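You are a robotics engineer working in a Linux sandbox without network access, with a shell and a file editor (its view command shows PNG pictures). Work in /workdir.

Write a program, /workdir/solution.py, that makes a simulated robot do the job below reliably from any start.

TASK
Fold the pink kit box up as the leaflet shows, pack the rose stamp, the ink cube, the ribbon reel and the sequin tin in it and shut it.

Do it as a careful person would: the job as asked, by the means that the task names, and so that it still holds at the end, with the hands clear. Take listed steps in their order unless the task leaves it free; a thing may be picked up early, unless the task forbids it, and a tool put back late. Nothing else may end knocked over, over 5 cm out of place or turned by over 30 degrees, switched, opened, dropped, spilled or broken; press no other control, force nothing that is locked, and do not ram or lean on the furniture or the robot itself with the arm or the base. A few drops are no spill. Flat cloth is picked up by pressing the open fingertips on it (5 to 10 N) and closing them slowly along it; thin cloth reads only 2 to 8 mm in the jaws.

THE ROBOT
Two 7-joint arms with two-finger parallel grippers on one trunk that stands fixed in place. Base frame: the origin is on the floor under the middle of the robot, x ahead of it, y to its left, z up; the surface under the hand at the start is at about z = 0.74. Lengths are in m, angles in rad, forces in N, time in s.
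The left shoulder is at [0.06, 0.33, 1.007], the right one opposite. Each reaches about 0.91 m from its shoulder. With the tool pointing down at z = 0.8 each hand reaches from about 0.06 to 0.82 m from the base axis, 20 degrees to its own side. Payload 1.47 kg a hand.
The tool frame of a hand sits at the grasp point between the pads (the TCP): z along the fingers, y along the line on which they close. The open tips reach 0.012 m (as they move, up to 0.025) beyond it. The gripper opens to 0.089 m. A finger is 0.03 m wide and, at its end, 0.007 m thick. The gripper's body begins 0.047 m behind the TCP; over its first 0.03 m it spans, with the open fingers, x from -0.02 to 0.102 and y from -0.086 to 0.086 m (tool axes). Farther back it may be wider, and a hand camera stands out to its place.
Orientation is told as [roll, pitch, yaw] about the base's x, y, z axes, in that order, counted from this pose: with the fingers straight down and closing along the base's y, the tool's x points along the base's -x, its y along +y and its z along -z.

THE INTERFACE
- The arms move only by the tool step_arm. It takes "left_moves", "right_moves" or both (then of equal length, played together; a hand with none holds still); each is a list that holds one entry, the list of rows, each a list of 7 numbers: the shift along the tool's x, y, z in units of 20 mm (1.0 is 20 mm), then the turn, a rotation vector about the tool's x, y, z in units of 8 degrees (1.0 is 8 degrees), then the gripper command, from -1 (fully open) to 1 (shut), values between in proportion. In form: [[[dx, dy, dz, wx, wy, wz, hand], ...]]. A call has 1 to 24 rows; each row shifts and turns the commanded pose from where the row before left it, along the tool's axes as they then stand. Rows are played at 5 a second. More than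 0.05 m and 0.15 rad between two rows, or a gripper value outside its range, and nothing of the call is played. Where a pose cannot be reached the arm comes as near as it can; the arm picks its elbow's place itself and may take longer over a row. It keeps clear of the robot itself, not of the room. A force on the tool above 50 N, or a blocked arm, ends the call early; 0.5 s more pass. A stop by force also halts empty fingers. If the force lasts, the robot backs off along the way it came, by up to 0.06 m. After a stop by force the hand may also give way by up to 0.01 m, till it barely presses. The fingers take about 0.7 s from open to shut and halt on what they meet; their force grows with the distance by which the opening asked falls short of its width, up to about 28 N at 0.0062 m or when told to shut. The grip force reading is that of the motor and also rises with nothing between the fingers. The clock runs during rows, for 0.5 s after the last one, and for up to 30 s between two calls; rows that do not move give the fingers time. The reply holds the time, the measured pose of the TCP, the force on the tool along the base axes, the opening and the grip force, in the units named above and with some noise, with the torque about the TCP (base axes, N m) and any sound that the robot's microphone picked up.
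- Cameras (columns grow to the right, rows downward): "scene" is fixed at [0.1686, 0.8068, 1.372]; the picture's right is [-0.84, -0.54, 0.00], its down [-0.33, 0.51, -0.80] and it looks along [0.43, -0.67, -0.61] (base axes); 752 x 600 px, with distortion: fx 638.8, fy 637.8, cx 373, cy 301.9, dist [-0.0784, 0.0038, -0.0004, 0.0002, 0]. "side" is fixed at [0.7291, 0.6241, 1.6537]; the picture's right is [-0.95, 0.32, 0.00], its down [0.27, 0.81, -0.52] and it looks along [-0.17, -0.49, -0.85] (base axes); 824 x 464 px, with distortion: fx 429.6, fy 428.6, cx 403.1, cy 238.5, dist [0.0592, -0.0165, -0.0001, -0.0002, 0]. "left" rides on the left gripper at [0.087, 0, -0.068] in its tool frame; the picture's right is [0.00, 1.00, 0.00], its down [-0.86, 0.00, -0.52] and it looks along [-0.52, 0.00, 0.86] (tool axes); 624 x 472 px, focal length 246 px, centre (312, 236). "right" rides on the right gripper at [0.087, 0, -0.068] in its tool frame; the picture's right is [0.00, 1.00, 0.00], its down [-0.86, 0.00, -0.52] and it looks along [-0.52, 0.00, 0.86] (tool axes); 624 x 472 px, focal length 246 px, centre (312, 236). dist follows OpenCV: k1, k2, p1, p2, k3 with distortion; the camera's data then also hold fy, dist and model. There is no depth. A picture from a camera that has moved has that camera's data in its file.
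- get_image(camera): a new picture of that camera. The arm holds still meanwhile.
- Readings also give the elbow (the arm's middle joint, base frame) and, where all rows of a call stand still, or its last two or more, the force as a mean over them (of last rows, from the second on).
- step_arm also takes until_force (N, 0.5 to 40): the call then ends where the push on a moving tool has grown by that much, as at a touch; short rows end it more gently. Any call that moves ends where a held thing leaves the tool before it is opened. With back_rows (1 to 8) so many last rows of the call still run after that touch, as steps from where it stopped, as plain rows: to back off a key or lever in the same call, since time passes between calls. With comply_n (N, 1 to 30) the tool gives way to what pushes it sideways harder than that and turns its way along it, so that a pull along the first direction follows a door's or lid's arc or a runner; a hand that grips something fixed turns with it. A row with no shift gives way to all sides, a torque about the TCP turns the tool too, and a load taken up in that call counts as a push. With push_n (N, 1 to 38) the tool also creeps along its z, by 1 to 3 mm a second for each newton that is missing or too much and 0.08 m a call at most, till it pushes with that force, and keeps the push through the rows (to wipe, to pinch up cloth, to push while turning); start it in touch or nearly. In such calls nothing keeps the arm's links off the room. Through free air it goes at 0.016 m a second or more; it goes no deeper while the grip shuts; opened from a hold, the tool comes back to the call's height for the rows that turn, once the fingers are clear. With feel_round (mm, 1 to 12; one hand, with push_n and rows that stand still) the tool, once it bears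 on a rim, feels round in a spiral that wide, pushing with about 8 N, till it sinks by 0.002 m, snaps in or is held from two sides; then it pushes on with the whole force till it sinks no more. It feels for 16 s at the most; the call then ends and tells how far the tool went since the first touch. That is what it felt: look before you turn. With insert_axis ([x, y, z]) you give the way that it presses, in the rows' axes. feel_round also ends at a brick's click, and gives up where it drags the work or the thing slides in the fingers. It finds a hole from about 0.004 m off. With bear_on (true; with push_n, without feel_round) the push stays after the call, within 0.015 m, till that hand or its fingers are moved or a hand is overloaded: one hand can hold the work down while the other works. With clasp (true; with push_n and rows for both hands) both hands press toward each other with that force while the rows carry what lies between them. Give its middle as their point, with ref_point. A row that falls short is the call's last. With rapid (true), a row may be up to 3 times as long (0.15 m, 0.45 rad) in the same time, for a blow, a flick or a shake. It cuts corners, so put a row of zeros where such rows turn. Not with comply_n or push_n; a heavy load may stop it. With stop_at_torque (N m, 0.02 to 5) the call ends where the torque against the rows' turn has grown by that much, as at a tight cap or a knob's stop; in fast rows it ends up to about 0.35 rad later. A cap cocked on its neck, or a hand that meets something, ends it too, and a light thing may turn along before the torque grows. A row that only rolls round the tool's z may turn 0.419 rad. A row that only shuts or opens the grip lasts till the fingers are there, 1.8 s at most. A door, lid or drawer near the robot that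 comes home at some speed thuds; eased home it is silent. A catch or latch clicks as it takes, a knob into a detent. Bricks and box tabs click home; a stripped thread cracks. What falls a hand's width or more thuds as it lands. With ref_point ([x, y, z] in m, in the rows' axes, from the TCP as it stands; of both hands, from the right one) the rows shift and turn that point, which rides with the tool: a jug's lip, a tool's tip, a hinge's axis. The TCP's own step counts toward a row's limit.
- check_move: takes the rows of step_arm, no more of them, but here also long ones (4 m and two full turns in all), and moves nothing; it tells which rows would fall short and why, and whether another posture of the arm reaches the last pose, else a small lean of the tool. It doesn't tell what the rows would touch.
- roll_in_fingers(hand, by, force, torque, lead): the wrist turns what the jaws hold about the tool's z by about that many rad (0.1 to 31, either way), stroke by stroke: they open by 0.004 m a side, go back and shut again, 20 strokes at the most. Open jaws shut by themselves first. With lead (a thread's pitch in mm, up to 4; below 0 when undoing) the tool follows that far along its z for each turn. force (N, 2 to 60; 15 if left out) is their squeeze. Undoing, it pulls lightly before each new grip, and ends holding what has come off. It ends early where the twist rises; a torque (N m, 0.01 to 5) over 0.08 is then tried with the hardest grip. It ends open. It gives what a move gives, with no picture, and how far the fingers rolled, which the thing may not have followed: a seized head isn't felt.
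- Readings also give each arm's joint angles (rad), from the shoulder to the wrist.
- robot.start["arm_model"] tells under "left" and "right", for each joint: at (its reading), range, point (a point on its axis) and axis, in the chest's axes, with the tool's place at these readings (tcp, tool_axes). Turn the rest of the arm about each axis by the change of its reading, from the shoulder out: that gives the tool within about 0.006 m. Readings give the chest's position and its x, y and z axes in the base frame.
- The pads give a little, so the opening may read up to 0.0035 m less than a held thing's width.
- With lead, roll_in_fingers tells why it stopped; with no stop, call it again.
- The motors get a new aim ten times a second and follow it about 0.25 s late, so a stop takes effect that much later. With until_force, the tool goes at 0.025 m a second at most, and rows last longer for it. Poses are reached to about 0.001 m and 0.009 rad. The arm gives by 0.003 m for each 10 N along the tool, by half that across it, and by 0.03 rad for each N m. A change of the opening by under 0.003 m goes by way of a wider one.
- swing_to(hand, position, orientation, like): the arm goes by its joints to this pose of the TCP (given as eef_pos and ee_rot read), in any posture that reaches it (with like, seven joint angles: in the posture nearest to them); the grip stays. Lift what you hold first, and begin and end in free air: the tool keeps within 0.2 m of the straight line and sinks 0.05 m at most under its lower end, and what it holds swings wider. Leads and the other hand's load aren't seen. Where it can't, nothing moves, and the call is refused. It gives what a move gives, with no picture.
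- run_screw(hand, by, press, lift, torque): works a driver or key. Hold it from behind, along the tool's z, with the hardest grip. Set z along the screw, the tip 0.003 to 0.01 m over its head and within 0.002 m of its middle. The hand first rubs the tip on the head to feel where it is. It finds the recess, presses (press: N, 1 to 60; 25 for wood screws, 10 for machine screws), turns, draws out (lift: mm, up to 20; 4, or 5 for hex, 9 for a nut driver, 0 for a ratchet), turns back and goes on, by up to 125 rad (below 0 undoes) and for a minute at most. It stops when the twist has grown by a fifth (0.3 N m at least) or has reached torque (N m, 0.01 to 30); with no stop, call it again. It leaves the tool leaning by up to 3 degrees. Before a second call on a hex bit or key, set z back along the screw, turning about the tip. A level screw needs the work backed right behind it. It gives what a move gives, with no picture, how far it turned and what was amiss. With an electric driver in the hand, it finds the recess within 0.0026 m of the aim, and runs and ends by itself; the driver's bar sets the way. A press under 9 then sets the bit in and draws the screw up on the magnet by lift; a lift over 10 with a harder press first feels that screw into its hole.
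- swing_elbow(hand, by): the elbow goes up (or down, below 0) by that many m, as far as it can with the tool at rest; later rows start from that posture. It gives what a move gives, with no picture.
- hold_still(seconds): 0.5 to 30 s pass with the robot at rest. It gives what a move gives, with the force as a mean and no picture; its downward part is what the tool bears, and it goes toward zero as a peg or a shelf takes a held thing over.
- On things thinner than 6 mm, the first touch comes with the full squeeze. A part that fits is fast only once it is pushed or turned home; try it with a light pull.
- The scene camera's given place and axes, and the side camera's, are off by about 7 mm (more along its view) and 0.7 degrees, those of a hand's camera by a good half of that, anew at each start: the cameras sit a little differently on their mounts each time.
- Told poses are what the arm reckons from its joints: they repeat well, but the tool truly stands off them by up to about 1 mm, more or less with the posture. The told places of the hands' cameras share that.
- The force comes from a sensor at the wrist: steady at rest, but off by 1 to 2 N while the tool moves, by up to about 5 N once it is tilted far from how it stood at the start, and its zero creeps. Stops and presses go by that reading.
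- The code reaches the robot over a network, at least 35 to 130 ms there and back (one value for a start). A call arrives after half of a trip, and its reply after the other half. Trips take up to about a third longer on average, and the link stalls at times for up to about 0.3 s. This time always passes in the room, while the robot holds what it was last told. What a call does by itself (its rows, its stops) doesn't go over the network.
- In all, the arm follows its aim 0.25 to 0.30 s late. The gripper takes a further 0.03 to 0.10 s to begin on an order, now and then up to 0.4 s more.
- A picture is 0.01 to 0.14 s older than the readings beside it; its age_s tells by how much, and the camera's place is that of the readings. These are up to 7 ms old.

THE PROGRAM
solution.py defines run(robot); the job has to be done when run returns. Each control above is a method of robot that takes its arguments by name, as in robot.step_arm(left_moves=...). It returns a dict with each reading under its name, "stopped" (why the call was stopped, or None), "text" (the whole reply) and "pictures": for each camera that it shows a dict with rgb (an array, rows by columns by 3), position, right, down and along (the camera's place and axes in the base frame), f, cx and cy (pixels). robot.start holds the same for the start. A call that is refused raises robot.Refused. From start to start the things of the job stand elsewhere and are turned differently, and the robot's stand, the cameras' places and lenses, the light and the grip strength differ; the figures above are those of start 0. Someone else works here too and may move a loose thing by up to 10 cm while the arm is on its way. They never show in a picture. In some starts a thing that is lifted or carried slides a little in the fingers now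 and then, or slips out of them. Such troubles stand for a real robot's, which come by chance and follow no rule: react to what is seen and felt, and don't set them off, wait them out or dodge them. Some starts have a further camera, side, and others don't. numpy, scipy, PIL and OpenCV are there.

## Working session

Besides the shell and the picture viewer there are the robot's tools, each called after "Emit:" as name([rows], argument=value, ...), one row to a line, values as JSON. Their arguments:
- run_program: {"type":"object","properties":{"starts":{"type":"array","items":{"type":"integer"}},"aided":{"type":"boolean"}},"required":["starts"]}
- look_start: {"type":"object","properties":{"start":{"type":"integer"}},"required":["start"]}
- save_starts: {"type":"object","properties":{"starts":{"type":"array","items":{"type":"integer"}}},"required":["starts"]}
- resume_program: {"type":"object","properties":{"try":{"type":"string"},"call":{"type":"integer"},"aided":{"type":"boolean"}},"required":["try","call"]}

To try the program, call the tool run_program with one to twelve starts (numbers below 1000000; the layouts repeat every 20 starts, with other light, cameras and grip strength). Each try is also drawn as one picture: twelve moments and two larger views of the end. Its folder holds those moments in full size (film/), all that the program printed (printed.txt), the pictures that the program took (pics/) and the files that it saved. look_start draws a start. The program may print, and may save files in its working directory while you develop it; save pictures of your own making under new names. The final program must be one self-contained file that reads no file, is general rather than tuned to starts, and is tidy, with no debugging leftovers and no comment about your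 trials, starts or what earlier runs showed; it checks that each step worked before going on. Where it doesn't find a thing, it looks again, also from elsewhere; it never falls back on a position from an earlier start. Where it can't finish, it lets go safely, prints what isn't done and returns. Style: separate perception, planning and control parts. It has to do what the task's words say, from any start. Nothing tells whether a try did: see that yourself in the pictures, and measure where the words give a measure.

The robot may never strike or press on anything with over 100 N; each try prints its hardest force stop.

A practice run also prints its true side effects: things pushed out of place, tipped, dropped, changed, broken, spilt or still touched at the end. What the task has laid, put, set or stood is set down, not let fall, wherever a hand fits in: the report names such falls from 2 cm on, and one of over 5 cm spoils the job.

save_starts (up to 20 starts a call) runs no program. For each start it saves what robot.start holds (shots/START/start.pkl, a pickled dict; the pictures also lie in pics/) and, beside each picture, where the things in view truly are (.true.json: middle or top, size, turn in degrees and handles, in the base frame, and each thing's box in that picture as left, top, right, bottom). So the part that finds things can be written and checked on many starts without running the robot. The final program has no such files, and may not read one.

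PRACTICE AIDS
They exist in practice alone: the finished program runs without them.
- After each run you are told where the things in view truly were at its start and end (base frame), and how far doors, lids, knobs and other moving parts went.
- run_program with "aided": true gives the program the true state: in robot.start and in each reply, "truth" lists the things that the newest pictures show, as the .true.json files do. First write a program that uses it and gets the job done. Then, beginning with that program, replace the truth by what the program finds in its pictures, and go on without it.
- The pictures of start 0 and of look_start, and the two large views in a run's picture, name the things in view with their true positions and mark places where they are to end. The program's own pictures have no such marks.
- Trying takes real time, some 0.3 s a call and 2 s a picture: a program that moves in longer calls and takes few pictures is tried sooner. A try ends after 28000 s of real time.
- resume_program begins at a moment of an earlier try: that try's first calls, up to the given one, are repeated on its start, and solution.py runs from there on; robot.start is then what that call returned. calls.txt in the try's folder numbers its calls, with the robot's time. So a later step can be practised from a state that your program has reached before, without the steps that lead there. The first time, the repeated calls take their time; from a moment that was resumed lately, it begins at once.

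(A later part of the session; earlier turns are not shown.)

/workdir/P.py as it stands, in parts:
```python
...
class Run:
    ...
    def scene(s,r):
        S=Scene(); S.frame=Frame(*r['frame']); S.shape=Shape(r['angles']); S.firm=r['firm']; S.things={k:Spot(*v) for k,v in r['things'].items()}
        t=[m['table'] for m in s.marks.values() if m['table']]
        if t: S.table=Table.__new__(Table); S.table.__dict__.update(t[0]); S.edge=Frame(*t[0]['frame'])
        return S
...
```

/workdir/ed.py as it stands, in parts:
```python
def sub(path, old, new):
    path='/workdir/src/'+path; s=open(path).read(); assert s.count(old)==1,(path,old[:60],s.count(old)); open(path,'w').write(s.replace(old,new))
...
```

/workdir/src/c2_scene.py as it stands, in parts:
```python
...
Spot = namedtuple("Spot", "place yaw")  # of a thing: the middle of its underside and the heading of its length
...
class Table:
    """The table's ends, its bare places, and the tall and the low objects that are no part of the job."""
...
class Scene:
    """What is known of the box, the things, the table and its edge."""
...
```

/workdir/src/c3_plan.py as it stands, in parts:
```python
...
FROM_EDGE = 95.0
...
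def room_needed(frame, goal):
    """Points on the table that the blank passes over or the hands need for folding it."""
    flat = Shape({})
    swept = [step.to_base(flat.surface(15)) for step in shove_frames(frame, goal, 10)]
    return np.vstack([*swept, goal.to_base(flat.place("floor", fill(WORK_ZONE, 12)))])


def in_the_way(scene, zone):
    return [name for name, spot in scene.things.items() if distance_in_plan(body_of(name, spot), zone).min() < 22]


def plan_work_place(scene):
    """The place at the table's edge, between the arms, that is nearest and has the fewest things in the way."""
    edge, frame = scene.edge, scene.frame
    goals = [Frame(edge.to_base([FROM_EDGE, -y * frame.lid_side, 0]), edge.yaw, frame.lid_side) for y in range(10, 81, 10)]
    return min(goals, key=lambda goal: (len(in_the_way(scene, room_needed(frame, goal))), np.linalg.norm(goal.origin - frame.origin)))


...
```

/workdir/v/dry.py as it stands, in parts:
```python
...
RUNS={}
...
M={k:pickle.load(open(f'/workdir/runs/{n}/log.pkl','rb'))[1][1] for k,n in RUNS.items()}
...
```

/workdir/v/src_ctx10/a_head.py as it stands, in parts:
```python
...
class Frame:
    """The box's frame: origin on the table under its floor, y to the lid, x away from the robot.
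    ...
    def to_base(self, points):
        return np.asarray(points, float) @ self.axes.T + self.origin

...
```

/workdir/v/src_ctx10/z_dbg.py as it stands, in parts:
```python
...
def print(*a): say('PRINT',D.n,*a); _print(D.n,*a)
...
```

```bash
cd /workdir && sed -n 1,202p src/c3_plan.py; cat src/d_arms.py
```

```text
# =============================================================================
# Planning: ways through the room, grasps and places (base frame)
# =============================================================================

def roll_of(hand, pose):
    """How far the wrist has turned the camera from the arm's own heading."""
    return wrap(heading(pose.axes[:, 0]) - heading(pose.tcp - shoulder(hand)))


def reachable(hand, pose):
    return abs(roll_of(hand, pose)) < 145 and min(spare_reach(hand, shifted(pose, z * Z)) for z in (0, 80)) > 8


def clearance(pose, points):
    """About how far the hand is from the nearest of the points, up to 30 mm."""
    local = (points - pose.tcp) @ pose.axes
    local = local[np.abs(local[:, :2]).max(axis=1) < 150, None]
    low, high = hand_boxes(pose.gap).swapaxes(0, 1)
    return np.maximum(low - local, local - high).max(axis=-1).min(initial=30)


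def lift_needed(pose, points, margin, load=()):
    """How far the hand and its load must rise to be above all the points by the margin."""
    local = (points[np.abs(points - pose.tcp)[:, :2].max(axis=1) < 170] - pose.tcp) @ pose.axes
    low, high = np.array([*hand_boxes(pose.gap), *load]).swapaxes(0, 1)
    enter, leave = crossing(local[:, None], -Z @ pose.axes, low - margin, high + margin)
    return leave[enter < leave].max(initial=0)


def elbow_shifted(model, joints, by):
    """About the joint angles that shift the elbow by so many mm along y and leave the tool where it is."""
    axes, shift, screws = np.eye(3), 0 * Z, []
    for angle, axis, point in zip(np.degrees(joints - model["at"]), model["axis"], 1000 * np.array(model["point"])):
        screws.append((axes @ axis, axes @ point + shift))
        axes, shift = axes @ turn(axis, angle), shift + axes @ (point - turn(axis, angle) @ point)
    ways, points = np.swapaxes(screws, 0, 1)
    idle = np.linalg.svd(np.hstack([ways, np.cross(points, ways)]).T)[2][-1]
    speed = idle[:3] @ np.cross(ways[:3], points[3] - points[:3]) @ Y
    return joints + idle * np.clip(by / speed, -0.8, 0.8)


def elbow_up(hand, pose):
    """About the joint angles that reach an upright pose with the elbow on top."""
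    side, wrist = SIDES[hand], pose.tcp - 250 * pose.axes[:, 2] - shoulder(hand)
    inward = -side * heading(wrist)
    roll = wrap(inward + side * heading(pose.axes[:, 0]))
    stretch = (np.linalg.norm(wrist[:2]) - 400) / 200
    return vec(np.radians(inward), 0.1 + 0.6 * stretch, 0, 2.1 - 0.8 * stretch, 0, 1.0, np.radians(roll))


def lookout(edge, hand, y=320, z=230, camera=90):
    """A pose over the hand's own half of the table."""
    side = SIDES[hand]
    return edge.pose(tip_pose([100, side * y, z], hand_axes(turn(Z, side * camera) @ X), OPEN))


def wrist_turn(hand, start, end):
    """Poses, a row apart, that turn the hand from one attitude to another the way round that its wrist allows."""
    middle = between(start, end, 2)[0]
    rolls = [roll_of(hand, start), roll_of(hand, end)]
    if np.ptp(rolls) > 150:
        middle = middle._replace(axes=hand_axes(turn(Z, heading(middle.tcp - shoulder(hand)) + np.mean(rolls)) @ X))
    return subdivide(start, [middle, end], np.inf)


def plan_route(scene, hand, start, end, cruise, held=None):
    """Poses from straight over start to straight over end. A held thing goes round what is high, so as to stay low."""
    points, load = (scene.obstacles(but=held.name), [held.load]) if held else (scene.obstacles(), [])
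    turning = wrist_turn(hand, start, end)

    def route(vias, turn_first):
        corners = np.array([start.tcp, *map(scene.frame.to_base, vias), end.tcp]) * (X + Y)
        lengths = np.r_[0, np.cumsum(np.linalg.norm(np.diff(corners, axis=0), axis=1))]
        more = int(lengths[-1] / 22)
        poses = [start] + (turning + [end] * more if turn_first else [start] * more + turning)
        heights = np.linspace(tip_of(start)[2], tip_of(end)[2], len(poses)).clip(scene.height + cruise)
        places = np.transpose([np.interp(np.linspace(0, lengths[-1], len(poses)), lengths, c) for c in corners.T])
        poses = [pose._replace(tcp=place + (z + pose.tcp[2] - tip_of(pose)[2]) * Z) for pose, place, z in zip(poses, places, heights)]
        lifts = ndimage.maximum_filter1d([lift_needed(pose, points, 13, load) for pose in poses], 3)
        return [shifted(pose, lift * Z) for pose, lift in zip(poses, lifts)]

    def crowding(path):
        return sum(max(0, 10 - clearance(pose, scene.table.tall)) + 20 * max(0, 6 - spare_reach(hand, pose)) for pose in path)

    def cost(path):
        return crowding(path) + sum(1 + bool(held) * (tip_of(pose)[2] - scene.height) ** 2 / 1000 for pose in path)

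    straight = route([], True)
    if not held and not crowding(straight):
        return straight
    (ax, ay, _), (bx, by, _) = scene.frame.to_local([start.tcp, end.tcp])
    ways = [[], [(ax, by, 0)], [(bx, ay, 0)]] + [[(x, ay, 0), (x, y, 0)] for x in (150, 175) for y in (by, 110)]
    return min((route(vias, first) for vias in ways for first in (True, False)), key=cost)


class Grasp:
    """A way to hold a thing: the hand's pose, with the pads on it, while it stands at a spot, and the opening to come with."""

    def __init__(self, name, hand, pose, spot, opening):
        self.name, self.hand, self.pose, self.spot = name, hand, pose, spot
        self.width, self.opening = pose.gap, opening
        body = body_of(name, spot)
        local = (np.vstack([body, body - KINDS[name].size * Z / 2]) - pose.tcp) @ pose.axes
        self.load = local.min(axis=0), local.max(axis=0)

    def at(self, spot, gap):
        """The hand's pose while the thing stands at another spot."""
        spin = turn(Z, spot.yaw - self.spot.yaw)
        return Pose(spot.place + spin @ (self.pose.tcp - self.spot.place), spin @ self.pose.axes, gap)

    def spot_under(self, pose):
        """About where the thing comes to stand if it is lowered from this pose of the hand."""
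        spun = heading(pose.axes[:, 0]) - heading(self.pose.axes[:, 0])
        return Spot(tip_of(pose) * (X + Y) + self.spot.place * Z, self.spot.yaw + spun)


def plan_grasp(scene, name):
    """The grasp within reach that is most upright and has room for the hand; or None."""
    kind, spot = KINDS[name], scene.things[name]
    hand = "left" if spot.place[1] > 0 else "right"
    obstacles, options = (scene.obstacles(but=name), scene.table.tall), []
    for angle, tilt in product(range(0, 360, 90 if kind.symmetry else 15), range(-40, 41, 5)):
        axes = turn(Z, spot.yaw + angle) @ hand_axes(X, tilt)
        pose = tip_pose(spot.place + (5 + FINGER_HALF_WIDTH * abs(sin(tilt))) * Z, axes, kind.size[0 if angle % 180 else 1])
        awkward = abs(tilt) + 0.04 * abs(heading(axes[:, 0])) + 0.5 * pose.gap
        for slack in (22, 11) if reachable(hand, pose) else ():
            to_low, to_tall = (clearance(pose._replace(gap=pose.gap + slack), points) for points in obstacles)
            if to_low > 0 and to_tall > -3:
                cramped = np.interp([to_low, to_tall], [-3, 3, 14], [80, 33, 0]).sum()
                options.append((awkward + cramped - 2 * slack, pose, spot, pose.gap + slack))
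    return Grasp(name, hand, *min(options, key=lambda option: option[0])[1:]) if options else None


def blocking(scene, name):
    """The neighbour to take away first if the hand cannot get at a thing; or None."""
    apart = {other: np.linalg.norm(spot.place - scene.things[name].place) for other, spot in scene.things.items() if other != name}
    nearest = min(apart, key=apart.get)
    return nearest if apart[nearest] < 90 and not plan_grasp(scene, name) and plan_grasp(scene, nearest) else None


def plan_slot(scene, grasp, within):
    """The free spot in the box, within so many mm of the thing's own corner, where the hand can set it down; or None."""
    kind, frame, points = KINDS[grasp.name], scene.frame, scene.obstacles(but=grasp.name)
    square = frame.yaw + (0 if kind.symmetry else grasp.spot.yaw - heading(grasp.pose.axes[:, 0]))
    places = grid((-48, -48), (49, 49), 3.0, CARD).reshape(-1, 3)
    distances = np.linalg.norm(places[:, :2] - kind.corner, axis=1)
    options = []
    for yaw in square + np.arange(0, 360, 360 / (kind.symmetry or 4)):
        pose = grasp.at(Spot(frame.to_base([*kind.corner, CARD]), yaw), grasp.width)
        if reachable(grasp.hand, pose):
            toward_other_arm = max(0, SIDES[grasp.hand] * pose.axes[1, 2])
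            awkward = 0.06 * abs(roll_of(grasp.hand, pose)) + 30 * toward_other_arm
            options += [(distance + awkward, Spot(frame.to_base(place), yaw))
                        for place, distance in zip(places, distances) if distance < within]
    for margin, (_, spot) in product((5, 2), sorted(options, key=lambda option: option[0])):
        if scene.fits_inside(grasp.name, spot, 4) and not lift_needed(grasp.at(spot, grasp.width), points, margin, [grasp.load]):
            return spot
    return None


def plan_aside(scene, grasp, zone):
    """The nearest roomy spot on the table, off the zone, that an upright hand reaches."""
    points = np.vstack([scene.obstacles(but=grasp.name), scene.table.tall])
    places = scene.table.roomy
    places = places[(distance_in_plan(places, zone) > 35 + KINDS[grasp.name].size[0] * 0.7) & (distance_in_plan(places, points) > 60)]
    for place, spin in product(places[np.argsort(np.linalg.norm(places - grasp.spot.place, axis=1))], (0, 60, -60)):
        spot = Spot(place, grasp.spot.yaw + spin)
        pose, upright = grasp.at(spot, OPEN), Pose(place + 15 * X, hand_axes(X), OPEN)
        if reachable(grasp.hand, pose) and reachable(grasp.hand, upright) and clearance(pose, points) > 10:
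            return spot
    raise Trouble(f"there is no free place for the {grasp.name}")


# =============================================================================
# Planning: bringing the blank to the table's edge, where its near panels overhang
# =============================================================================

FROM_EDGE = 95.0
WORK_ZONE = np.array([(-136, -200), (-40, -255), (40, -255), (180, -165), (180, 165), (130, 300), (65, 360), (-136, 360)], float)


def shove_frames(frame, goal, count):
    """The blank's frames on its way to the goal, as it turns about its middle."""
    middle, frames = 80 * Y, []
    for t in np.linspace(0, 1, count):
        step = Frame(0 * Z, frame.yaw + t * (goal.yaw - frame.yaw), frame.lid_side)
        step.origin = (1 - t) * frame.to_base(middle) + t * goal.to_base(middle) - step.to_base(middle)
        frames.append(step)
    return frames


def room_needed(frame, goal):
    """Points on the table that the blank passes over or the hands need for folding it."""
    flat = Shape({})
    swept = [step.to_base(flat.surface(15)) for step in shove_frames(frame, goal, 10)]
    return np.vstack([*swept, goal.to_base(flat.place("floor", fill(WORK_ZONE, 12)))])


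def in_the_way(scene, zone):
    return [name for name, spot in scene.things.items() if distance_in_plan(body_of(name, spot), zone).min() < 22]


# =============================================================================
# Control: the arms
# =============================================================================

TOOL_DOWN = np.diag([-1.0, 1.0, -1.0])
FAST = 35.0  # mm a row
ELBOW_DRIFT = 24.0  # mm a row, at most
ELBOW_ROOM = 140.0


class Arms:
    """Moves the hands through absolute poses in the base frame."""

    def __init__(self, robot):
        self.robot = robot
        self.reading = robot.start
        self.aim = {hand: self.pose(hand) for hand in SIDES}
        self.models = robot.start["arm_model"]
        self.table_ends = dict.fromkeys(SIDES, 500.0)
        self.unloaded = {}
        self.clicks = 0

    def pose(self, hand):
        axes = Rotation.from_euler("xyz", self.reading[hand + "_ee_rot"]).as_matrix() @ TOOL_DOWN
        gap = float(np.clip(1000 * self.reading[hand + "_finger_gap"], 0, OPEN))
        return Pose(1000 * np.array(self.reading[hand + "_eef_pos"]), axes, gap)

    def force(self, hand):
        return np.array(self.reading[hand + "_wrist_force"])

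    def joints(self, hand):
        return np.array(self.reading[hand + "_joint angles"])

    def _note(self, reading):
        self.reading = reading
        self.clicks += reading["text"].count("click")

    def _rows(self, hand, path):
        """The rows that lead from the hand's aim through a path of near poses."""
        rows = []
        for last, pose in zip([self.aim[hand]] + path, path):
            grip = np.clip(1 - 2 * pose.gap / OPEN, -1, 1)
            rows.append(np.r_[last.axes.T @ (pose.tcp - last.tcp) / 20, twist_between(last, pose) / 8, grip].tolist())
        return rows

    def play(self, paths, carrying=False, elbows_in=False, **options):
        """Play equally long paths, one for each hand; returns why it was stopped, or None."""
        while length := len(next(iter(paths.values()))):
            count = min([length % 24 or 24] + [self.mind_elbow(hand) for hand in paths if elbows_in])
            moves = {hand + "_moves": [self._rows(hand, path[:count])] for hand, path in paths.items()}
            self._note(self.robot.step_arm(**moves, **options))
            stopped = self.reading["stopped"]
            if row := re.search(r"row (\d+)", stopped or ""):
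                count = int(np.clip(int(row[1]), 1, count))
            if "out of reach" in self.reading["text"]:
                stopped = stopped or "a pose was out of reach"
            for hand, path in paths.items():
                self.aim[hand] = self.pose(hand)._replace(gap=path[count - 1].gap) if stopped else path[count - 1]
            if stopped and (carrying or "left the tool" not in stopped):
                return stopped
            # Card that slides off a finger also counts as a thing leaving the tool: catch up and go on.
            paths = {hand: (between(self.aim[hand], path[count - 1], 3) if stopped else []) + path[count:]
                     for hand, path in paths.items()}
        return None

    def move(self, hand, poses, step=FAST, settle=0, **options):
        """Go through the poses and rest for some rows; returns why it was stopped, or None."""
        return self.play({hand: subdivide(self.aim[hand], poses, step) + [poses[-1]] * settle}, **options)

    def go(self, hand, poses, step=FAST, settle=0, **options):
        """A move that has to arrive."""
        self.together({hand: poses}, step, settle, **options)

    def together(self, poses, step=FAST, settle=0, **options):
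        """Take each hand through its poses, all at once; they have to arrive."""
        paths = {hand: subdivide(self.aim[hand], poses[hand], step) for hand in poses}
        rows = max(map(len, paths.values())) + settle
        stopped = self.play({hand: path + path[-1:] * (rows - len(path)) for hand, path in paths.items()}, **options)
        if stopped:
            raise Trouble(stopped)

    def wait(self, seconds):
        if seconds:
            self._note(self.robot.hold_still(seconds=seconds))

    def touch(self, hand, by, force, step=2.0):
        """Shift until the push has grown by force; tells whether it did."""
        return self.move(hand, [shifted(self.aim[hand], by)], step, until_force=force) is not None

    def grip(self, hand, gap):
        self.move(hand, [self.aim[hand]._replace(gap=gap)], settle=2)
        return self.pose(hand).gap

    def give(self, hand, force):
        """How far past its place the hand must aim to press down with this force; a loaded wrist also gives outward."""
        outward = unit((self.aim[hand].tcp - shoulder(hand)) * (X + Y))
        return -force * (0.4 * Z + 0.25 * outward)

    def bear_down(self, hand, force, air):
        """Come down through air mm, press without dragging, and keep the push while the other hand works."""
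        zero = self.force(hand)
        near = shifted(self.aim[hand], -air * Z)
        self.go(hand, [near, shifted(near, self.give(hand, force))], 3.0)
        for _ in range(3):
            drag = (self.force(hand) - zero) * (X + Y)
            self.move(hand, [shifted(self.aim[hand], 0.8 * drag)], 2.0, 2, push_n=force, bear_on=True,
                      insert_axis=(near.axes.T @ -Z).tolist())
            if np.linalg.norm((self.force(hand) - zero)[:2]) < 2.0:
                break
        self.unloaded[hand] = near

    def lift(self, hand, height, **options):
        """Raise the fingertips to this z at least, first easing off any push."""
        poses = [self.unloaded.pop(hand)] if hand in self.unloaded else []
        start = (poses or [self.aim[hand]])[0]
        if height > tip_of(start)[2] + 1:
            path = subdivide(self.aim[hand], poses + [shifted(start, 4 * Z)], 5.0) if poses else []
            self.go(hand, path + [shifted(start, (height - tip_of(start)[2]) * Z)], settle=1, **options)
            self.aim[hand] = self.pose(hand)._replace(gap=start.gap)

    def swing(self, hand, pose, joints):
        """Go through free air to a pose, in the posture nearest to these joint angles."""
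        self._note(self.robot.swing_to(
            hand=hand, position=(pose.tcp / 1000).tolist(), like=joints.tolist(),
            orientation=Rotation.from_matrix(pose.axes @ TOOL_DOWN).as_euler("xyz").tolist()))
        self.aim[hand] = self.pose(hand)._replace(gap=self.aim[hand].gap)
        if self.reading["stopped"]:
            raise Trouble(self.reading["stopped"])

    def unwind(self, hand):
        """Bring the elbow back on top if the shoulder has wound up, since it would then throw the elbow sideways."""
        if abs(self.joints(hand)[2]) > 0.5:
            with suppress(self.robot.Refused):
                self.swing(hand, self.aim[hand], elbow_up(hand, self.aim[hand]))

    def mind_elbow(self, hand):
        """Draw the elbow in if it nears the table's end, where a wall may stand; returns how many rows are safe to play."""
        def outward():
            return SIDES[hand] * 1000 * self.reading[hand + "_elbow"][1]

        limit = self.table_ends[hand] - ELBOW_ROOM
        if outward() > max(limit - 2 * ELBOW_DRIFT, abs(shoulder(hand)[1]) + 10):
            with suppress(self.robot.Refused):
                self.swing(hand, self.aim[hand], elbow_shifted(self.models[hand], self.joints(hand), -50 * SIDES[hand]))
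        return max(2, int((limit - outward()) / ELBOW_DRIFT))
```

```bash
cd /workdir && cat src/e_job.py
```

```text
class Eyes:
    """Takes the pictures."""

    def __init__(self, robot, arms):
        self.robot, self.arms = robot, arms
        self.gains = {camera: white_balance(picture) for camera, picture in robot.start["pictures"].items()}
        self.mounts = {camera: np.zeros(6) for camera in self.gains}

    def look(self, cameras=SIDES):
        hands = {hand: self.arms.pose(hand) for hand in SIDES}
        return [View(camera, self.robot.get_image(camera=camera)["pictures"][camera], self.gains[camera], self.mounts[camera], hands)
                for camera in cameras]


# =============================================================================
# Control: the job
# =============================================================================

TABLE_HEIGHT = 740.0
TRIES = 8
SURVEY = [(215, 100, 90), (215, 170, -30), (215, 170, -150)]
SWEEP = [(320, 230, -150), (320, 230, -30), (320, 230, 90)]


def require(condition, otherwise):
    if not condition:
        raise Trouble(otherwise)


class Job:
    """Each step checks its result and raises Trouble if it failed; it can then be called again."""

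    def __init__(self, robot):
        self.arms = Arms(robot)
        self.eyes = Eyes(robot, self.arms)
        self.scene = Scene()
        self.goal = self.holding = self.bending = self.carried = None

    def steps(self):
        return [("find the box and the things", self.survey),
                ("bring the blank to the table's edge", self.place_blank),
                *[(f"fold the {name} up", partial(self.fold, name)) for name in ("far side", "near side")],
                *[(f"fold the {ACROSS[side]} {ALONG[station.end]} ear in", partial(self.fold_ear, station, side))
                  for station in (BACK_EARS, FRONT_EARS) for side in (station.end, -station.end)],
                ("raise the front wall", self.raise_front),
                ("roll the inner wall over and lock it", self.lock_front),
                *[(f"fold the lid's {name} in", partial(self.fold, name)) for name in ("far wing", "near wing", "flap")],
                ("raise the back wall", self.raise_back),
                *[(f"pack the {name}", partial(self.pack, name)) for name in KINDS],
                ("see all four things in the box", self.check_packed),
                ("shut the lid", self.shut)]

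    # ---- moving and looking -------------------------------------------------

    @property
    def hands(self):
        return {side * self.scene.frame.lid_side: hand for hand, side in SIDES.items()}

    def stroke(self, hand, poses, step, settle=0, **options):
        """Go through poses given in the box's frame."""
        self.arms.go(hand, [self.scene.frame.pose(pose) for pose in poses], step, settle, **options)

    def travel(self, hand, pose, cruise=70, settle=2):
        """Take an empty hand up, over and down to a pose."""
        route = plan_route(self.scene, hand, self.arms.aim[hand], pose, cruise)
        slowing = [shifted(pose, 12 * Z)] * int(route[-1].tcp[2] > pose.tcp[2] + 20)
        self.arms.go(hand, route + slowing + [pose], settle=settle, elbows_in=True)
        if tip_of(pose)[2] > self.scene.height + 100:
            self.arms.unwind(hand)

    def reach(self, hand, pose, settle=0):
        self.travel(hand, self.scene.frame.pose(pose), settle=settle)

    def travel_both(self, poses, cruise=70):
        """Move both hands, first the one that makes room for the other."""
        self.release()
        for hand in sorted(poses, key=lambda h: SIDES[h] * (self.arms.aim[h].tcp - poses[h].tcp)[1]):
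            self.travel(hand, poses[hand], cruise)

    def release(self):
        for hand in list(self.arms.unloaded):
            self.arms.lift(hand, self.scene.height + 100)
        self.holding = None

    def stand_back(self):
        self.travel_both({hand: lookout(self.scene.edge, hand) for hand in SIDES})

    def look_around(self, places):
        views = []
        for place in places:
            poses = {hand: wrist_turn(hand, self.arms.aim[hand], lookout(self.scene.edge, hand, *place)) for hand in SIDES}
            self.arms.together(poses, settle=3, elbows_in=True)
            for hand in SIDES:
                self.arms.unwind(hand)
            views += self.eyes.look()
        return views

    def look_at_box(self):
        views = self.eyes.look()
        require(self.scene.track_box(views), "the box is not in sight")
        return views

    def search(self):
        """Find the box and the things anew, from all round."""
        self.stand_back()
        views = self.look_around(SWEEP)
        if self.scene.track_box(views) and self.bending:
            self.scene.measure(views, self.bending)
        for name in KINDS:
            if not self.scene.spot(views, name, 170):
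                self.scene.spot(views, name)

    def let_go(self):
        """Open what pinches and take both hands off the work."""
        arms = self.arms
        for hand in sorted(SIDES, key=lambda h: h in arms.unloaded):
            if hand not in arms.unloaded and 1 < arms.pose(hand).gap < 25:
                arms.grip(hand, 35)
            arms.lift(hand, TABLE_HEIGHT + 110, elbows_in=hand not in arms.unloaded)
        self.holding = None

    # ---- getting ready ------------------------------------------------------

    def survey(self):
        """Map the table, feel its height, and true the hands' cameras on the flat blank."""
        scene, arms = self.scene, self.arms
        views = self.eyes.look()
        scene.edge = find_table_edge(views + self.eyes.look(["scene"]), TABLE_HEIGHT)
        for hand in SIDES:
            pose = lookout(scene.edge, hand, 215, 190)
            arms.swing(hand, pose, elbow_up(hand, pose))
        views += self.look_around(SURVEY + SWEEP)
        frame = fit_box(views, search_box(views, scene.shape, TABLE_HEIGHT), scene.shape)[0]
        hand = "right" if frame.lid_side > 0 else "left"
        arms.go(hand, [frame.pose(tip_pose([-30, -40, z], hand_axes(-Y), 0)) for z in (100, 20)], settle=2)
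        require(arms.touch(hand, -35 * Z, 3), "the table is not felt")
        frame.origin[2] = tip_of(arms.pose(hand))[2] - CARD
        arms.lift(hand, frame.origin[2] + 100)
        scene.frame, share, _ = fit_box(views, frame, scene.shape, mounts=[self.eyes.mounts[hand] for hand in SIDES])
        require(share > 0.75, "the flat box is not in sight")
        scene.edge, scene.things = find_table_edge(views, scene.height), {}
        for name in KINDS:
            require(scene.spot(views, name) or scene.spot(self.eyes.look(["scene"]), name), f"the {name} is not in sight")
        places = np.array([spot.place for spot in scene.things.values()])
        scene.table = Table(views, scene.edge, scene.frame.to_base(scene.shape.surface(8)), places)
        arms.table_ends = scene.table.ends
        self.goal = plan_work_place(scene)

    def place_blank(self):
        scene = self.scene
        for _ in range(8):
            self.travel_both({hand: lookout(scene.edge, hand, 230, 170) for hand in SIDES})
            views = self.look_at_box()
            for name in KINDS:
                scene.spot(views, name, 140)
            if names := in_the_way(scene, room_needed(scene.frame, self.goal)):
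                self.set_aside(names[0])
            elif is_at(scene.frame, self.goal):
                return
            else:
                self.shove()
        raise Trouble("the blank does not come to its place")

    def set_aside(self, name):
        zone = room_needed(self.scene.frame, self.goal)
        self.move_thing(name, lambda grasp: plan_aside(self.scene, grasp, zone))

    def shove(self):
        """Slide the blank with the fingertips on the table, as they would ride up on the card from any higher."""
        paths = plan_shove(self.scene, self.hands, self.goal)
        self.travel_both({hand: shifted(path[0], 45 * Z) for hand, path in paths.items()}, 45)
        before = self.scene.frame
        self.look_at_box()
        if is_at(self.scene.frame, before):
            paths = plan_shove(self.scene, self.hands, self.goal)
            self.arms.together({hand: [shifted(path[0], 5 * Z)] for hand, path in paths.items()}, 10, 1)
            for hand, path in paths.items():
                over_table = self.arms.touch(hand, -10 * Z, 2.5, 1.0)
                level = self.arms.aim[hand].tcp[2] - path[0].tcp[2] - 0.3 if over_table else 0.3
                paths[hand] = [shifted(pose, level * Z) for pose in path]
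            self.arms.together(paths)
            self.scene.frame = self.goal

    # ---- folding ------------------------------------------------------------

    def take_station(self, station):
        """Hold the box down with one hand and look at it with the other, which is returned."""
        worker, holder = self.hands[station.end], self.hands[-station.end]
        if self.holding != station.hold:
            self.hover({worker: look_pose(station), holder: hold_pose(station, 75)})
            self.stroke(holder, [hold_pose(station, z) for z in (75, 19, 7)], FAST)
            self.arms.bear_down(holder, station.hold.force, 4)
            self.holding = station.hold
        self.inspect(station)
        return worker

    def hover(self, poses):
        """Bring both hands to poses in the box's frame, following the box if it is found elsewhere."""
        for _ in range(3):
            before = self.scene.frame
            aims = {hand: before.pose(pose) for hand, pose in poses.items()}
            self.travel_both(aims)
            if not self.scene.track_box(self.eyes.look()):
                self.stand_back()
                self.look_at_box()
                self.travel_both(aims)
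            if is_at(self.scene.frame, before):
                return
        raise Trouble("the box does not stay in its place")

    def inspect(self, station):
        """Look at the box while it is held."""
        self.reach(self.hands[station.end], look_pose(station), settle=2)
        views = self.eyes.look()
        self.scene.follow_box(views)
        return views

    def get_under(self, hand, catch, stroke):
        """Prise up the edge of a panel that lies flat on the table, let it down, and scoop it up from beneath."""
        def offset():
            return self.scene.frame.to_local(self.arms.pose(hand).tcp) - catch.at(0, 0).tcp

        self.reach(hand, catch.at(0, 8, 6))
        require(self.arms.touch(hand, -12 * Z, 3, 1.0) and abs(level := offset()[2]) < 2.4, "the table is not felt beside the card")
        self.stroke(hand, [catch.at(0, beyond, level - 1) for beyond in (5, -5)], 5)
        felt = (offset() @ catch.out) * catch.out
        self.stroke(hand, [shifted(pose, felt) for pose in catch.prise(level)], 10)
        self.stroke(hand, catch.let_down() + [stroke.at(0, 10, 4), stroke.at(0, 7, level + 0.5)], 15)
        self.stroke(hand, stroke.scoop(level + 0.5), 5)

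    def check_angle(self, views, least):
        angle = self.scene.measure(views, self.bending)
        require(angle >= least, f"the {self.bending} is bent by only {angle:.0f} degrees")
        self.bending = None

    def fold(self, name):
        fold, angle = FOLDS[name], self.scene.angle(name)
        hand, self.bending = self.take_station(fold.station), name
        stroke = Stroke(name, fold.push_at, fold.station.camera)
        if angle > 30:
            self.reach(hand, stroke.behind(angle - 20, 12))
        elif fold.catch_at is None:
            self.reach(hand, stroke.at(0, 10, 4), settle=2)
            self.stroke(hand, stroke.scoop(-6), 5)
        else:
            self.get_under(hand, Stroke(name, fold.catch_at, fold.station.camera), stroke)
        self.stroke(hand, stroke.push_over(angle - 15 if angle > 30 else 40, fold.bend), 10, 1)
        self.arms.wait(fold.seconds)
        self.stroke(hand, stroke.let_back(fold.bend), 12)
        self.scene.expect({name: fold.enough + 6})
        self.check_angle(self.inspect(fold.station), fold.enough)

    def fold_ear(self, station, side):
        hand, self.bending = self.take_station(station), f"{ACROSS[side]} {ALONG[station.end]} ear"
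        start, push, back = ear_stroke(station.end, side)
        self.reach(hand, start, settle=1)
        self.stroke(hand, push, 14, 4)
        self.stroke(hand, back, 25)
        self.scene.expect({self.bending: 85})
        self.check_angle(self.inspect(station), 72)

    def raise_front(self):
        """Push the front wall upright by its far end; it sinks back halfway."""
        hand, self.bending = self.take_station(FRONT), "front wall"
        if self.scene.angle("front wall") < 30:
            stroke = Stroke("inner wall", 0, X)
            self.get_under(hand, stroke, stroke)
            self.stroke(hand, [behind_front(*state) for state in FRONT_UP], 5, 1, until_force=25, elbows_in=True)
            self.stroke(hand, [behind_front(*state) for state in FRONT_BACK], 12)
            self.scene.expect({"front wall": 43, "wall top": 2, "inner wall": 8})
        self.check_angle(self.inspect(FRONT), 30)

    def roll_inner_wall(self, hand):
        """Roll it over the ears and down; unless its tabs catch, it springs back halfway."""
        start, *poses = ROLL if self.scene.angle("wall top") < 30 else ROLL_AGAIN
        self.reach(hand, start)
        for pose in poses:
            self.stroke(hand, [pose], 7)
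            require(self.arms.force(hand)[2] < 28, "the inner wall jams on the ears")
        self.scene.expect({"front wall": 50, "wall top": 48, "inner wall": 58})

    def seat_tabs(self, hand, slant):
        """Sweep the tabs along the floor, drag them down into their slots, and press on the wall's top."""
        self.stroke(hand, [ASTRIDE_FRONT], 8)
        self.stroke(hand, [sweeping(20, 41), sweeping(0, 37), *[sweeping(slant, out) for out in (36, 36, 36, 43)]], 1.5, 1)
        self.arms.grip(hand, 45)
        self.stroke(hand, [shifted(ASTRIDE_FRONT, 65 * Z), shifted(OVER_FRONT, 20 * Z)], 15, 3)
        self.stroke(hand, [OVER_FRONT], 8, 2)
        self.arms.touch(hand, -28 * Z, 25, 1.5)
        self.stroke(hand, [OVER_FRONT], 8)

    def lock_front(self):
        hand = self.take_station(FRONT)
        for slant in SLANTS:
            if not self.arms.clicks:
                self.roll_inner_wall(hand)
                self.seat_tabs(hand, slant)
        require(self.arms.clicks, "the tabs did not click")
        self.scene.firm = ("near side", "far side", "front wall", "wall top")
        self.scene.expect(dict.fromkeys([*self.scene.firm, "inner wall", "near front ear", "far front ear"], 89.5))

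    def raise_back(self):
        """Lift the lid by its flap till the back wall is upright, and let it sink back as far as it will."""
        scene, hand, self.bending = self.scene, self.take_station(BACK), "back wall"
        wall, flap = scene.angle("back wall"), scene.angle("flap")
        self.reach(hand, on_flap(wall, flap, 40, 60))
        self.stroke(hand, [on_flap(wall, flap, 40)], 15)
        require(0.8 < self.arms.grip(hand, 0) < 8, "the flap is not in the jaws")
        self.stroke(hand, [on_flap(a, flap) for a in np.linspace(wall, 92, 10)], 15, 1)
        self.arms.wait(10)
        self.stroke(hand, [on_flap(a, flap) for a in (80, 70, 60, 50)], 15)
        self.arms.grip(hand, 50)
        self.stroke(hand, [on_flap(50, flap, 50, 75)], FAST)
        scene.expect({"back wall": 37, "flap": 40})
        self.stand_back()
        self.check_angle(self.look_at_box(), 28)

    # ---- packing ------------------------------------------------------------

    def approach(self, name):
        """Bring the open hand over a thing till a close look confirms where it stands; returns the grasp."""
        scene, period = self.scene, 360 / (KINDS[name].symmetry or 1)
        for _ in range(4):
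            require(grasp := plan_grasp(scene, name), f"the hand cannot get at the {name}")
            poses = {hand: lookout(scene.edge, hand) for hand in SIDES}
            poses[grasp.hand] = shifted(grasp.at(grasp.spot, grasp.opening), 45 * Z)
            self.travel_both(poses, 50)
            require(scene.spot(self.eyes.look([grasp.hand]), name, 140), f"the {name} is not where it was")
            place, turned = scene.things[name].place, wrap(scene.things[name].yaw - grasp.spot.yaw, period)
            if np.linalg.norm(place - grasp.spot.place) < 8 and abs(turned) < 8:
                spot = Spot(place, grasp.spot.yaw + turned)
                return Grasp(name, grasp.hand, grasp.at(spot, grasp.width), spot, grasp.opening)
        raise Trouble(f"the {name} does not stay in its place")

    def move_thing(self, name, choose_spot):
        """Pick a thing up, carry it low and set it down on the spot chosen for the grasp."""
        self.carried = None
        if neighbour := blocking(self.scene, name):
            self.set_aside(neighbour)
        scene, arms, grasp = self.scene, self.arms, self.approach(name)
        hand, spot = grasp.hand, choose_spot(grasp)
        around = grasp.at(grasp.spot, grasp.opening)
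        arms.go(hand, [shifted(around, 28 * Z)], 10)
        arms.go(hand, [around], 5, until_force=6)
        try:
            require(abs(arms.grip(hand, 0) - grasp.width) < 5, f"the {name} is not in the jaws")
            self.carried = name
            self.carry(grasp, spot)
            if scene.fits_inside(name, spot) and scene.track_box(self.eyes.look()):
                self.carry(grasp, choose_spot(grasp))
            self.carried = None
        finally:
            scene.things[name] = grasp.spot_under(arms.aim[hand])
            self.set_down(grasp)
        arms.lift(hand, scene.height + 85)
        require(scene.spot(self.eyes.look([hand]), name, 100), f"the {name} is not where it was put")

    def carry(self, grasp, spot):
        route = plan_route(self.scene, grasp.hand, self.arms.aim[grasp.hand], grasp.at(spot, 0), 24, grasp)
        self.arms.go(grasp.hand, route, 22, 2, carrying=True)

    def set_down(self, grasp):
        """Lower what the hand holds till it stands, then open the jaws a little."""
        arms, hand = self.arms, grasp.hand
        if abs(arms.pose(hand).gap - grasp.width) < 5 and (height := arms.aim[hand].tcp[2] - grasp.pose.tcp[2]) > 2:
            if height < 14 or not arms.touch(hand, (12 - height) * Z, 4, 5.0):
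                arms.touch(hand, -18 * Z, 3.5, 1.5)
        arms.grip(hand, min(arms.pose(hand).gap + 8, OPEN))

    def pack(self, name):
        """Set a thing in its corner, also if it has fallen into the box; an awkward grasp first sets it down nearer."""
        scene = self.scene

        def choose_spot(within, grasp):
            return plan_slot(scene, grasp, within) or plan_aside(scene, grasp, scene.frame.to_base(scene.shape.surface(15)))

        for within in (14, np.inf):
            if self.carried == name or not scene.fits_inside(name, scene.things[name]):
                self.move_thing(name, partial(choose_spot, within))
        require(scene.fits_inside(name, scene.things[name]), "it is not inside the box")

    def look_into_box(self):
        self.travel_both({self.hands[1]: lookout(self.scene.edge, self.hands[1]),
                          self.hands[-1]: self.scene.frame.pose(tip_pose([-25, -15, 130], hand_axes(X), OPEN))})
        return self.look_at_box()

    def check_packed(self):
        for name in KINDS:
            self.pack(name)
        views = self.look_into_box()
        for name in KINDS:
            require(self.scene.spot(views, name, 100) and self.scene.fits_inside(name, self.scene.things[name]), f"the {name} is not in it")

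    # ---- shutting -----------------------------------------------------------

    def shut(self):
        """One hand brings the lid over; the other keeps the box from sliding, tucks the flap in and presses the lid home."""
        scene, arms, front, back = self.scene, self.arms, self.hands[-1], self.hands[1]
        self.hover({front: at_front(-140, 70, 35), back: on_lid(*BEHIND_LID)})
        gently = partial(self.stroke, until_force=18)
        gently(front, [at_front(y, 40, 35) for y in (-110, -92)], 15)
        scene.expect({"back wall": 60, "lid": 35})
        gently(back, [on_lid(*state) for state in LID_OVER], 15, elbows_in=True)
        self.stroke(front, [at_front(-125, 45, 35), at_front(-125, 85)], FAST)
        gently(front, tuck_stroke(), 5)
        for angle, y in ((15, -66), (10, -77)):
            poses = {back: lid_ajar(angle), front: at_front(y, 63)}
            arms.together({hand: between(arms.aim[hand], scene.frame.pose(pose), 4) for hand, pose in poses.items()})
        self.stroke(front, [at_front(-100, 66), at_front(-100, 100)], 15)
        gently(back, [lid_ajar(5), lid_ajar(1)], 4)
        gently(front, [at_front(-66, 70, 4), at_front(-66, 62, 4)], 15)
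        arms.bear_down(front, 10, 6)
        self.stroke(back, [on_lid(90, 89, 94, 12)], 4)
        arms.wait(10)
        self.stroke(back, [on_lid(88, 90, 84, 12, OPEN, 10)], 6)
        arms.lift(back, scene.height + 120)
        self.travel_both({back: lookout(scene.edge, back), front: scene.frame.pose(LEVEL_WITH_LID)})
        arms.wait(5)
        gap = lid_gap(*self.eyes.look([front]), scene.frame)
        require(gap < 9, f"the lid stands {gap} mm ajar")
        self.stand_back()


def accomplish(job, what, step, failures):
    """Try a step a few times, letting go and looking round after each failure; tells whether it worked."""
    for attempt in range(TRIES):
        try:
            if attempt and job.scene.table:
                job.search()
            step()
            return True
        except failures as failure:
            print(f"Could not {what}: {failure}")
            with suppress(*failures):
                job.let_go()
    return False


def run(robot):
    job = Job(robot)
    steps = job.steps()
    for number, (what, step) in enumerate(steps):
        if not accomplish(job, what, step, (Trouble, robot.Refused)):
            print("Not done: " + "; ".join(what for what, _ in steps[number:]) + ".")
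            return
    print("The box is folded, packed and shut.")
```

```bash
cd /workdir && cat > v/e.py <<'EOF'
import sys; sys.path.insert(0,'/workdir')
from ed import sub
sub('src/c3_plan.py','''    """The place at the table's edge, between the arms, that is nearest and has the fewest things in the way."""
    edge, frame = scene.edge, scene.frame
    goals = [Frame(edge.to_base([FROM_EDGE, -y * frame.lid_side, 0]), edge.yaw, frame.lid_side) for y in range(10, 81, 10)]
    return min(goals, key=lambda goal: (len(in_the_way(scene, room_needed(frame, goal))), np.linalg.norm(goal.origin - frame.origin)))
''','''    """The place at the table's edge, between the arms, with room for the wrist, the fewest things in the way, and nearest."""
    edge, frame = scene.edge, scene.frame

    def drawbacks(goal):
        cramped = max(0, WRIST_ROOM[-frame.lid_side] - goal.origin[1] - scene.table.ends["right"])
        return cramped, len(in_the_way(scene, room_needed(frame, goal))), np.linalg.norm(goal.origin - frame.origin)

    return min((Frame(edge.to_base([FROM_EDGE, -y * frame.lid_side, 0]), edge.yaw, frame.lid_side) for y in range(10, 81, 10)), key=drawbacks)
''')
sub('src/c3_plan.py','''FROM_EDGE = 95.0
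''','''FROM_EDGE = 95.0
WRIST_ROOM = {-1: 490.0, 1: 615.0}  # from the box's middle to a wall, at its front and at its lid
''')
EOF
cat ed.py; ./py v/e.py; cat mk.py; cat v/P.py | head -30
```

```text
def sub(path, old, new):
    path='/workdir/src/'+path; s=open(path).read(); assert s.count(old)==1,(path,old[:60],s.count(old)); open(path,'w').write(s.replace(old,new))
def cut(path, a, b, new):
    "replace from the start of a up to (not including) b"
    path='/workdir/src/'+path; s=open(path).read(); assert s.count(a)==1,(path,a,s.count(a)); i=s.index(a); j=s.index(b,i+1) if b else len(s); open(path,'w').write(s[:i]+new+s[j:])
"""mk.py final | mk.py [trust] [last=N] [from=RUN:STEP]"""
import sys,glob,pickle,zlib,base64,subprocess
A=dict((a.split('=')+[1])[:2] for a in sys.argv[1:])
s=''.join(open(f).read() for f in sorted(glob.glob('/workdir/src/[a-e]*.py')))
if 'final' not in A:
    R=None
    if 'from' in A:
        L=[]
        for e in A['from'].split(','):
            run,i=e.split(':')
            for f in sorted(glob.glob(f'/workdir/runs/{run}*/log.pkl')):
                d=pickle.load(open(f,'rb'))[1].get(int(i))
                if d: L.append((int(i),d)); print(f.split('/')[-2],'resume at call',d['n'])
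        R=base64.b64encode(zlib.compress(pickle.dumps(L)))
    s+=open('/workdir/src/z_dbg.py').read()+f"TRUST={'trust' in A}; LAST={A.get('last')}; RESUME={R!r}\n"
    if 'tries' in A: s=s.replace('TRIES = 8',f"TRIES = {A['tries']}")
    if 'add' in A: s+=open(A['add']).read()
open('/workdir/solution.py','w').write(s); exec(compile(s,'solution.py','exec'),{}); print(len(s.split('\n')),'lines'); subprocess.run('date')Traceback (most recent call last):
  File "/workdir/v/e.py", line 3, in <module>
    sub('src/c3_plan.py','''    """The place at the table's edge, between the arms, that is nearest and has the fewest things in the way."""
    ~~~^^^^^^^^^^^^^^^^^^^^^^^^^^^^^^^^^^^^^^^^^^^^^^^^^^^^^^^^^^^^^^^^^^^^^^^^^^^^^^^^^^^^^^^^^^^^^^^^^^^^^^^^^^^^^^^^^^^^^^^^^^^^^^^^^^^^^
        edge, frame = scene.edge, scene.frame
        ^^^^^^^^^^^^^^^^^^^^^^^^^^^^^^^^^^^^^
    ...<9 lines>...
        return min((Frame(edge.to_base([FROM_EDGE, -y * frame.lid_side, 0]), edge.yaw, frame.lid_side) for y in range(10, 81, 10)), key=drawbacks)
        ^^^^^^^^^^^^^^^^^^^^^^^^^^^^^^^^^^^^^^^^^^^^^^^^^^^^^^^^^^^^^^^^^^^^^^^^^^^^^^^^^^^^^^^^^^^^^^^^^^^^^^^^^^^^^^^^^^^^^^^^^^^^^^^^^^^^^^^^^^
    ''')
    ^^^^
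  File "/workdir/ed.py", line 2, in sub
    path='/workdir/src/'+path; s=open(path).read(); assert s.count(old)==1,(path,old[:60],s.count(old)); open(path,'w').write(s.replace(old,new))
                                 ~~~~^^^^^^
FileNotFoundError: [Errno 2] No such file or directory: '/workdir/src/src/c3_plan.py'
cat: v/P.py: No such file or directory
```

```bash
cd /workdir && sed -i "s#'src/c3_plan.py'#'c3_plan.py'#" v/e.py && ./py v/e.py && cat P.py | head -20 && cat > v/goals.py <<'EOF'
import P
from P import *
import importlib.util
sys.argv=['x']
spec=importlib.util.spec_from_file_location('dry','/workdir/v/dry.py'); D=importlib.util.module_from_spec(spec); spec.loader.exec_module(D)
for k in sorted(D.M):
    m=D.M[k]; S=Scene(); t=m['table']; S.table=Table.__new__(Table); S.table.__dict__.update(t); S.edge=Frame(*t['frame']); S.frame=Frame(*m['frame'])
    S.things={n:Spot(*v) for n,v in m['things'].items()}
    g=plan_work_place(S)
    old=dict(P.WRIST_ROOM); P.WRIST_ROOM.update({1:0,-1:0}); g0=plan_work_place(S); P.WRIST_ROOM.update(old)
    print(k,D.RUNS[k],S.table.ends,'ls',S.frame.lid_side,'old %.0f new %.0f'%(g0.origin[1],g.origin[1]),in_the_way(S,room_needed(S.frame,g0)),in_the_way(S,room_needed(S.frame,g)))
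EOF
./py v/goals.py
```

```text
# dev: load the perception parts
import glob,pickle,json,time,sys
src=''.join(open(f'/workdir/src/{n}').read() for n in sorted(__import__('os').listdir('/workdir/src')) if n[0] in 'abc' or n.startswith(('d_','e_')))
exec(compile(src,'src','exec'))
from vz import load,tile
from summ import truth
np.set_printoptions(precision=2,suppress=True,linewidth=200)
def start_views(s,cams=('left','right')):
    st=pickle.load(open(f'/workdir/shots/{s}/start.pkl','rb'))
    class R: start=st
    A=Arms(R); hands={h:A.pose(h) for h in SIDES}
    return [View(c,st['pictures'][c],white_balance(st['pictures'][c]),np.zeros(6),hands) for c in cams if c in st['pictures']]
def survey_views(run):
    log,z=pickle.load(open(f'/workdir/runs/{run}/views.pkl','rb'))
    gains={}; mounts={}; V=[]
    for c,p,h in log:
        gains.setdefault(c,white_balance(p)); mounts.setdefault(c,np.zeros(6))
        V.append(View(c,p,gains[c],mounts[c],{k:Pose(*v) for k,v in h.items()}))
    f=search_box(V[:2],Shape({}),z)
    f,q=fit_box(V[2:10],f,Shape({})); f,q=fit_box(V[2:10],f,Shape({}),mounts=[mounts[h] for h in SIDES])
0 063_start100 {'left': np.float64(756.0), 'right': np.float64(552.0)} ls 1 old -10 new -10 ['rose stamp'] ['rose stamp']
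1 059_start61 {'left': np.float64(756.0), 'right': np.float64(548.0)} ls 1 old -10 new -10 ['rose stamp'] ['rose stamp']
2 065_start102 {'left': np.float64(756.0), 'right': np.float64(700.0)} ls 1 old -80 new -80 ['sequin tin'] ['sequin tin']
3 065_start123 {'left': np.float64(756.0), 'right': np.float64(648.0)} ls 1 old -80 new -80 [] []
4 059_start64 {'left': np.float64(756.0), 'right': np.float64(548.0)} ls 1 old -10 new -10 ['rose stamp', 'sequin tin'] ['rose stamp', 'sequin tin']
5 065_start105 {'left': np.float64(756.0), 'right': np.float64(648.0)} ls 1 old -80 new -80 ['ink cube'] ['ink cube']
6 063_start106 {'left': np.float64(756.0), 'right': np.float64(600.0)} ls 1 old -80 new -80 ['rose stamp'] ['rose stamp']
7 065_start107 {'left': np.float64(756.0), 'right': np.float64(596.0)} ls 1 old -80 new -80 ['ink cube'] ['ink cube']
8 059_start88 {'left': np.float64(756.0), 'right': np.float64(648.0)} ls 1 old -60 new -60 ['sequin tin'] ['sequin tin']
9 065_start129 {'left': np.float64(756.0), 'right': np.float64(548.0)} ls 1 old -10 new -10 ['ink cube'] ['ink cube']
10 065_start130 {'left': np.float64(756.0), 'right': np.float64(652.0)} ls 1 old -80 new -80 ['ink cube'] ['ink cube']
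11 065_start111 {'left': np.float64(756.0), 'right': np.float64(700.0)} ls 1 old -80 new -80 ['ink cube'] ['ink cube']
12 065_start112 {'left': np.float64(756.0), 'right': np.float64(596.0)} ls 1 old -80 new -80 ['ribbon reel'] ['ribbon reel']
13 065_start133 {'left': np.float64(756.0), 'right': np.float64(596.0)} ls 1 old -80 new -80 ['rose stamp'] ['rose stamp']
14 067_start214 {'left': np.float64(756.0), 'right': np.float64(496.0)} ls 1 old -10 new -10 ['rose stamp', 'ribbon reel'] ['rose stamp', 'ribbon reel']
15 067_start215 {'left': np.float64(756.0), 'right': np.float64(548.0)} ls 1 old -10 new -10 ['ribbon reel'] ['ribbon reel']
16 063_start116 {'left': np.float64(756.0), 'right': np.float64(648.0)} ls 1 old -60 new -60 ['sequin tin'] ['sequin tin']
17 067_start217 {'left': np.float64(756.0), 'right': np.float64(644.0)} ls -1 old 10 new 10 ['ink cube'] ['ink cube']
18 063_start118 {'left': np.float64(756.0), 'right': np.float64(548.0)} ls 1 old -10 new -10 ['rose stamp'] ['rose stamp']
19 065_start119 {'left': np.float64(756.0), 'right': np.float64(600.0)} ls 1 old -80 new -80 ['rose stamp', 'ink cube'] ['rose stamp', 'ink cube']
```

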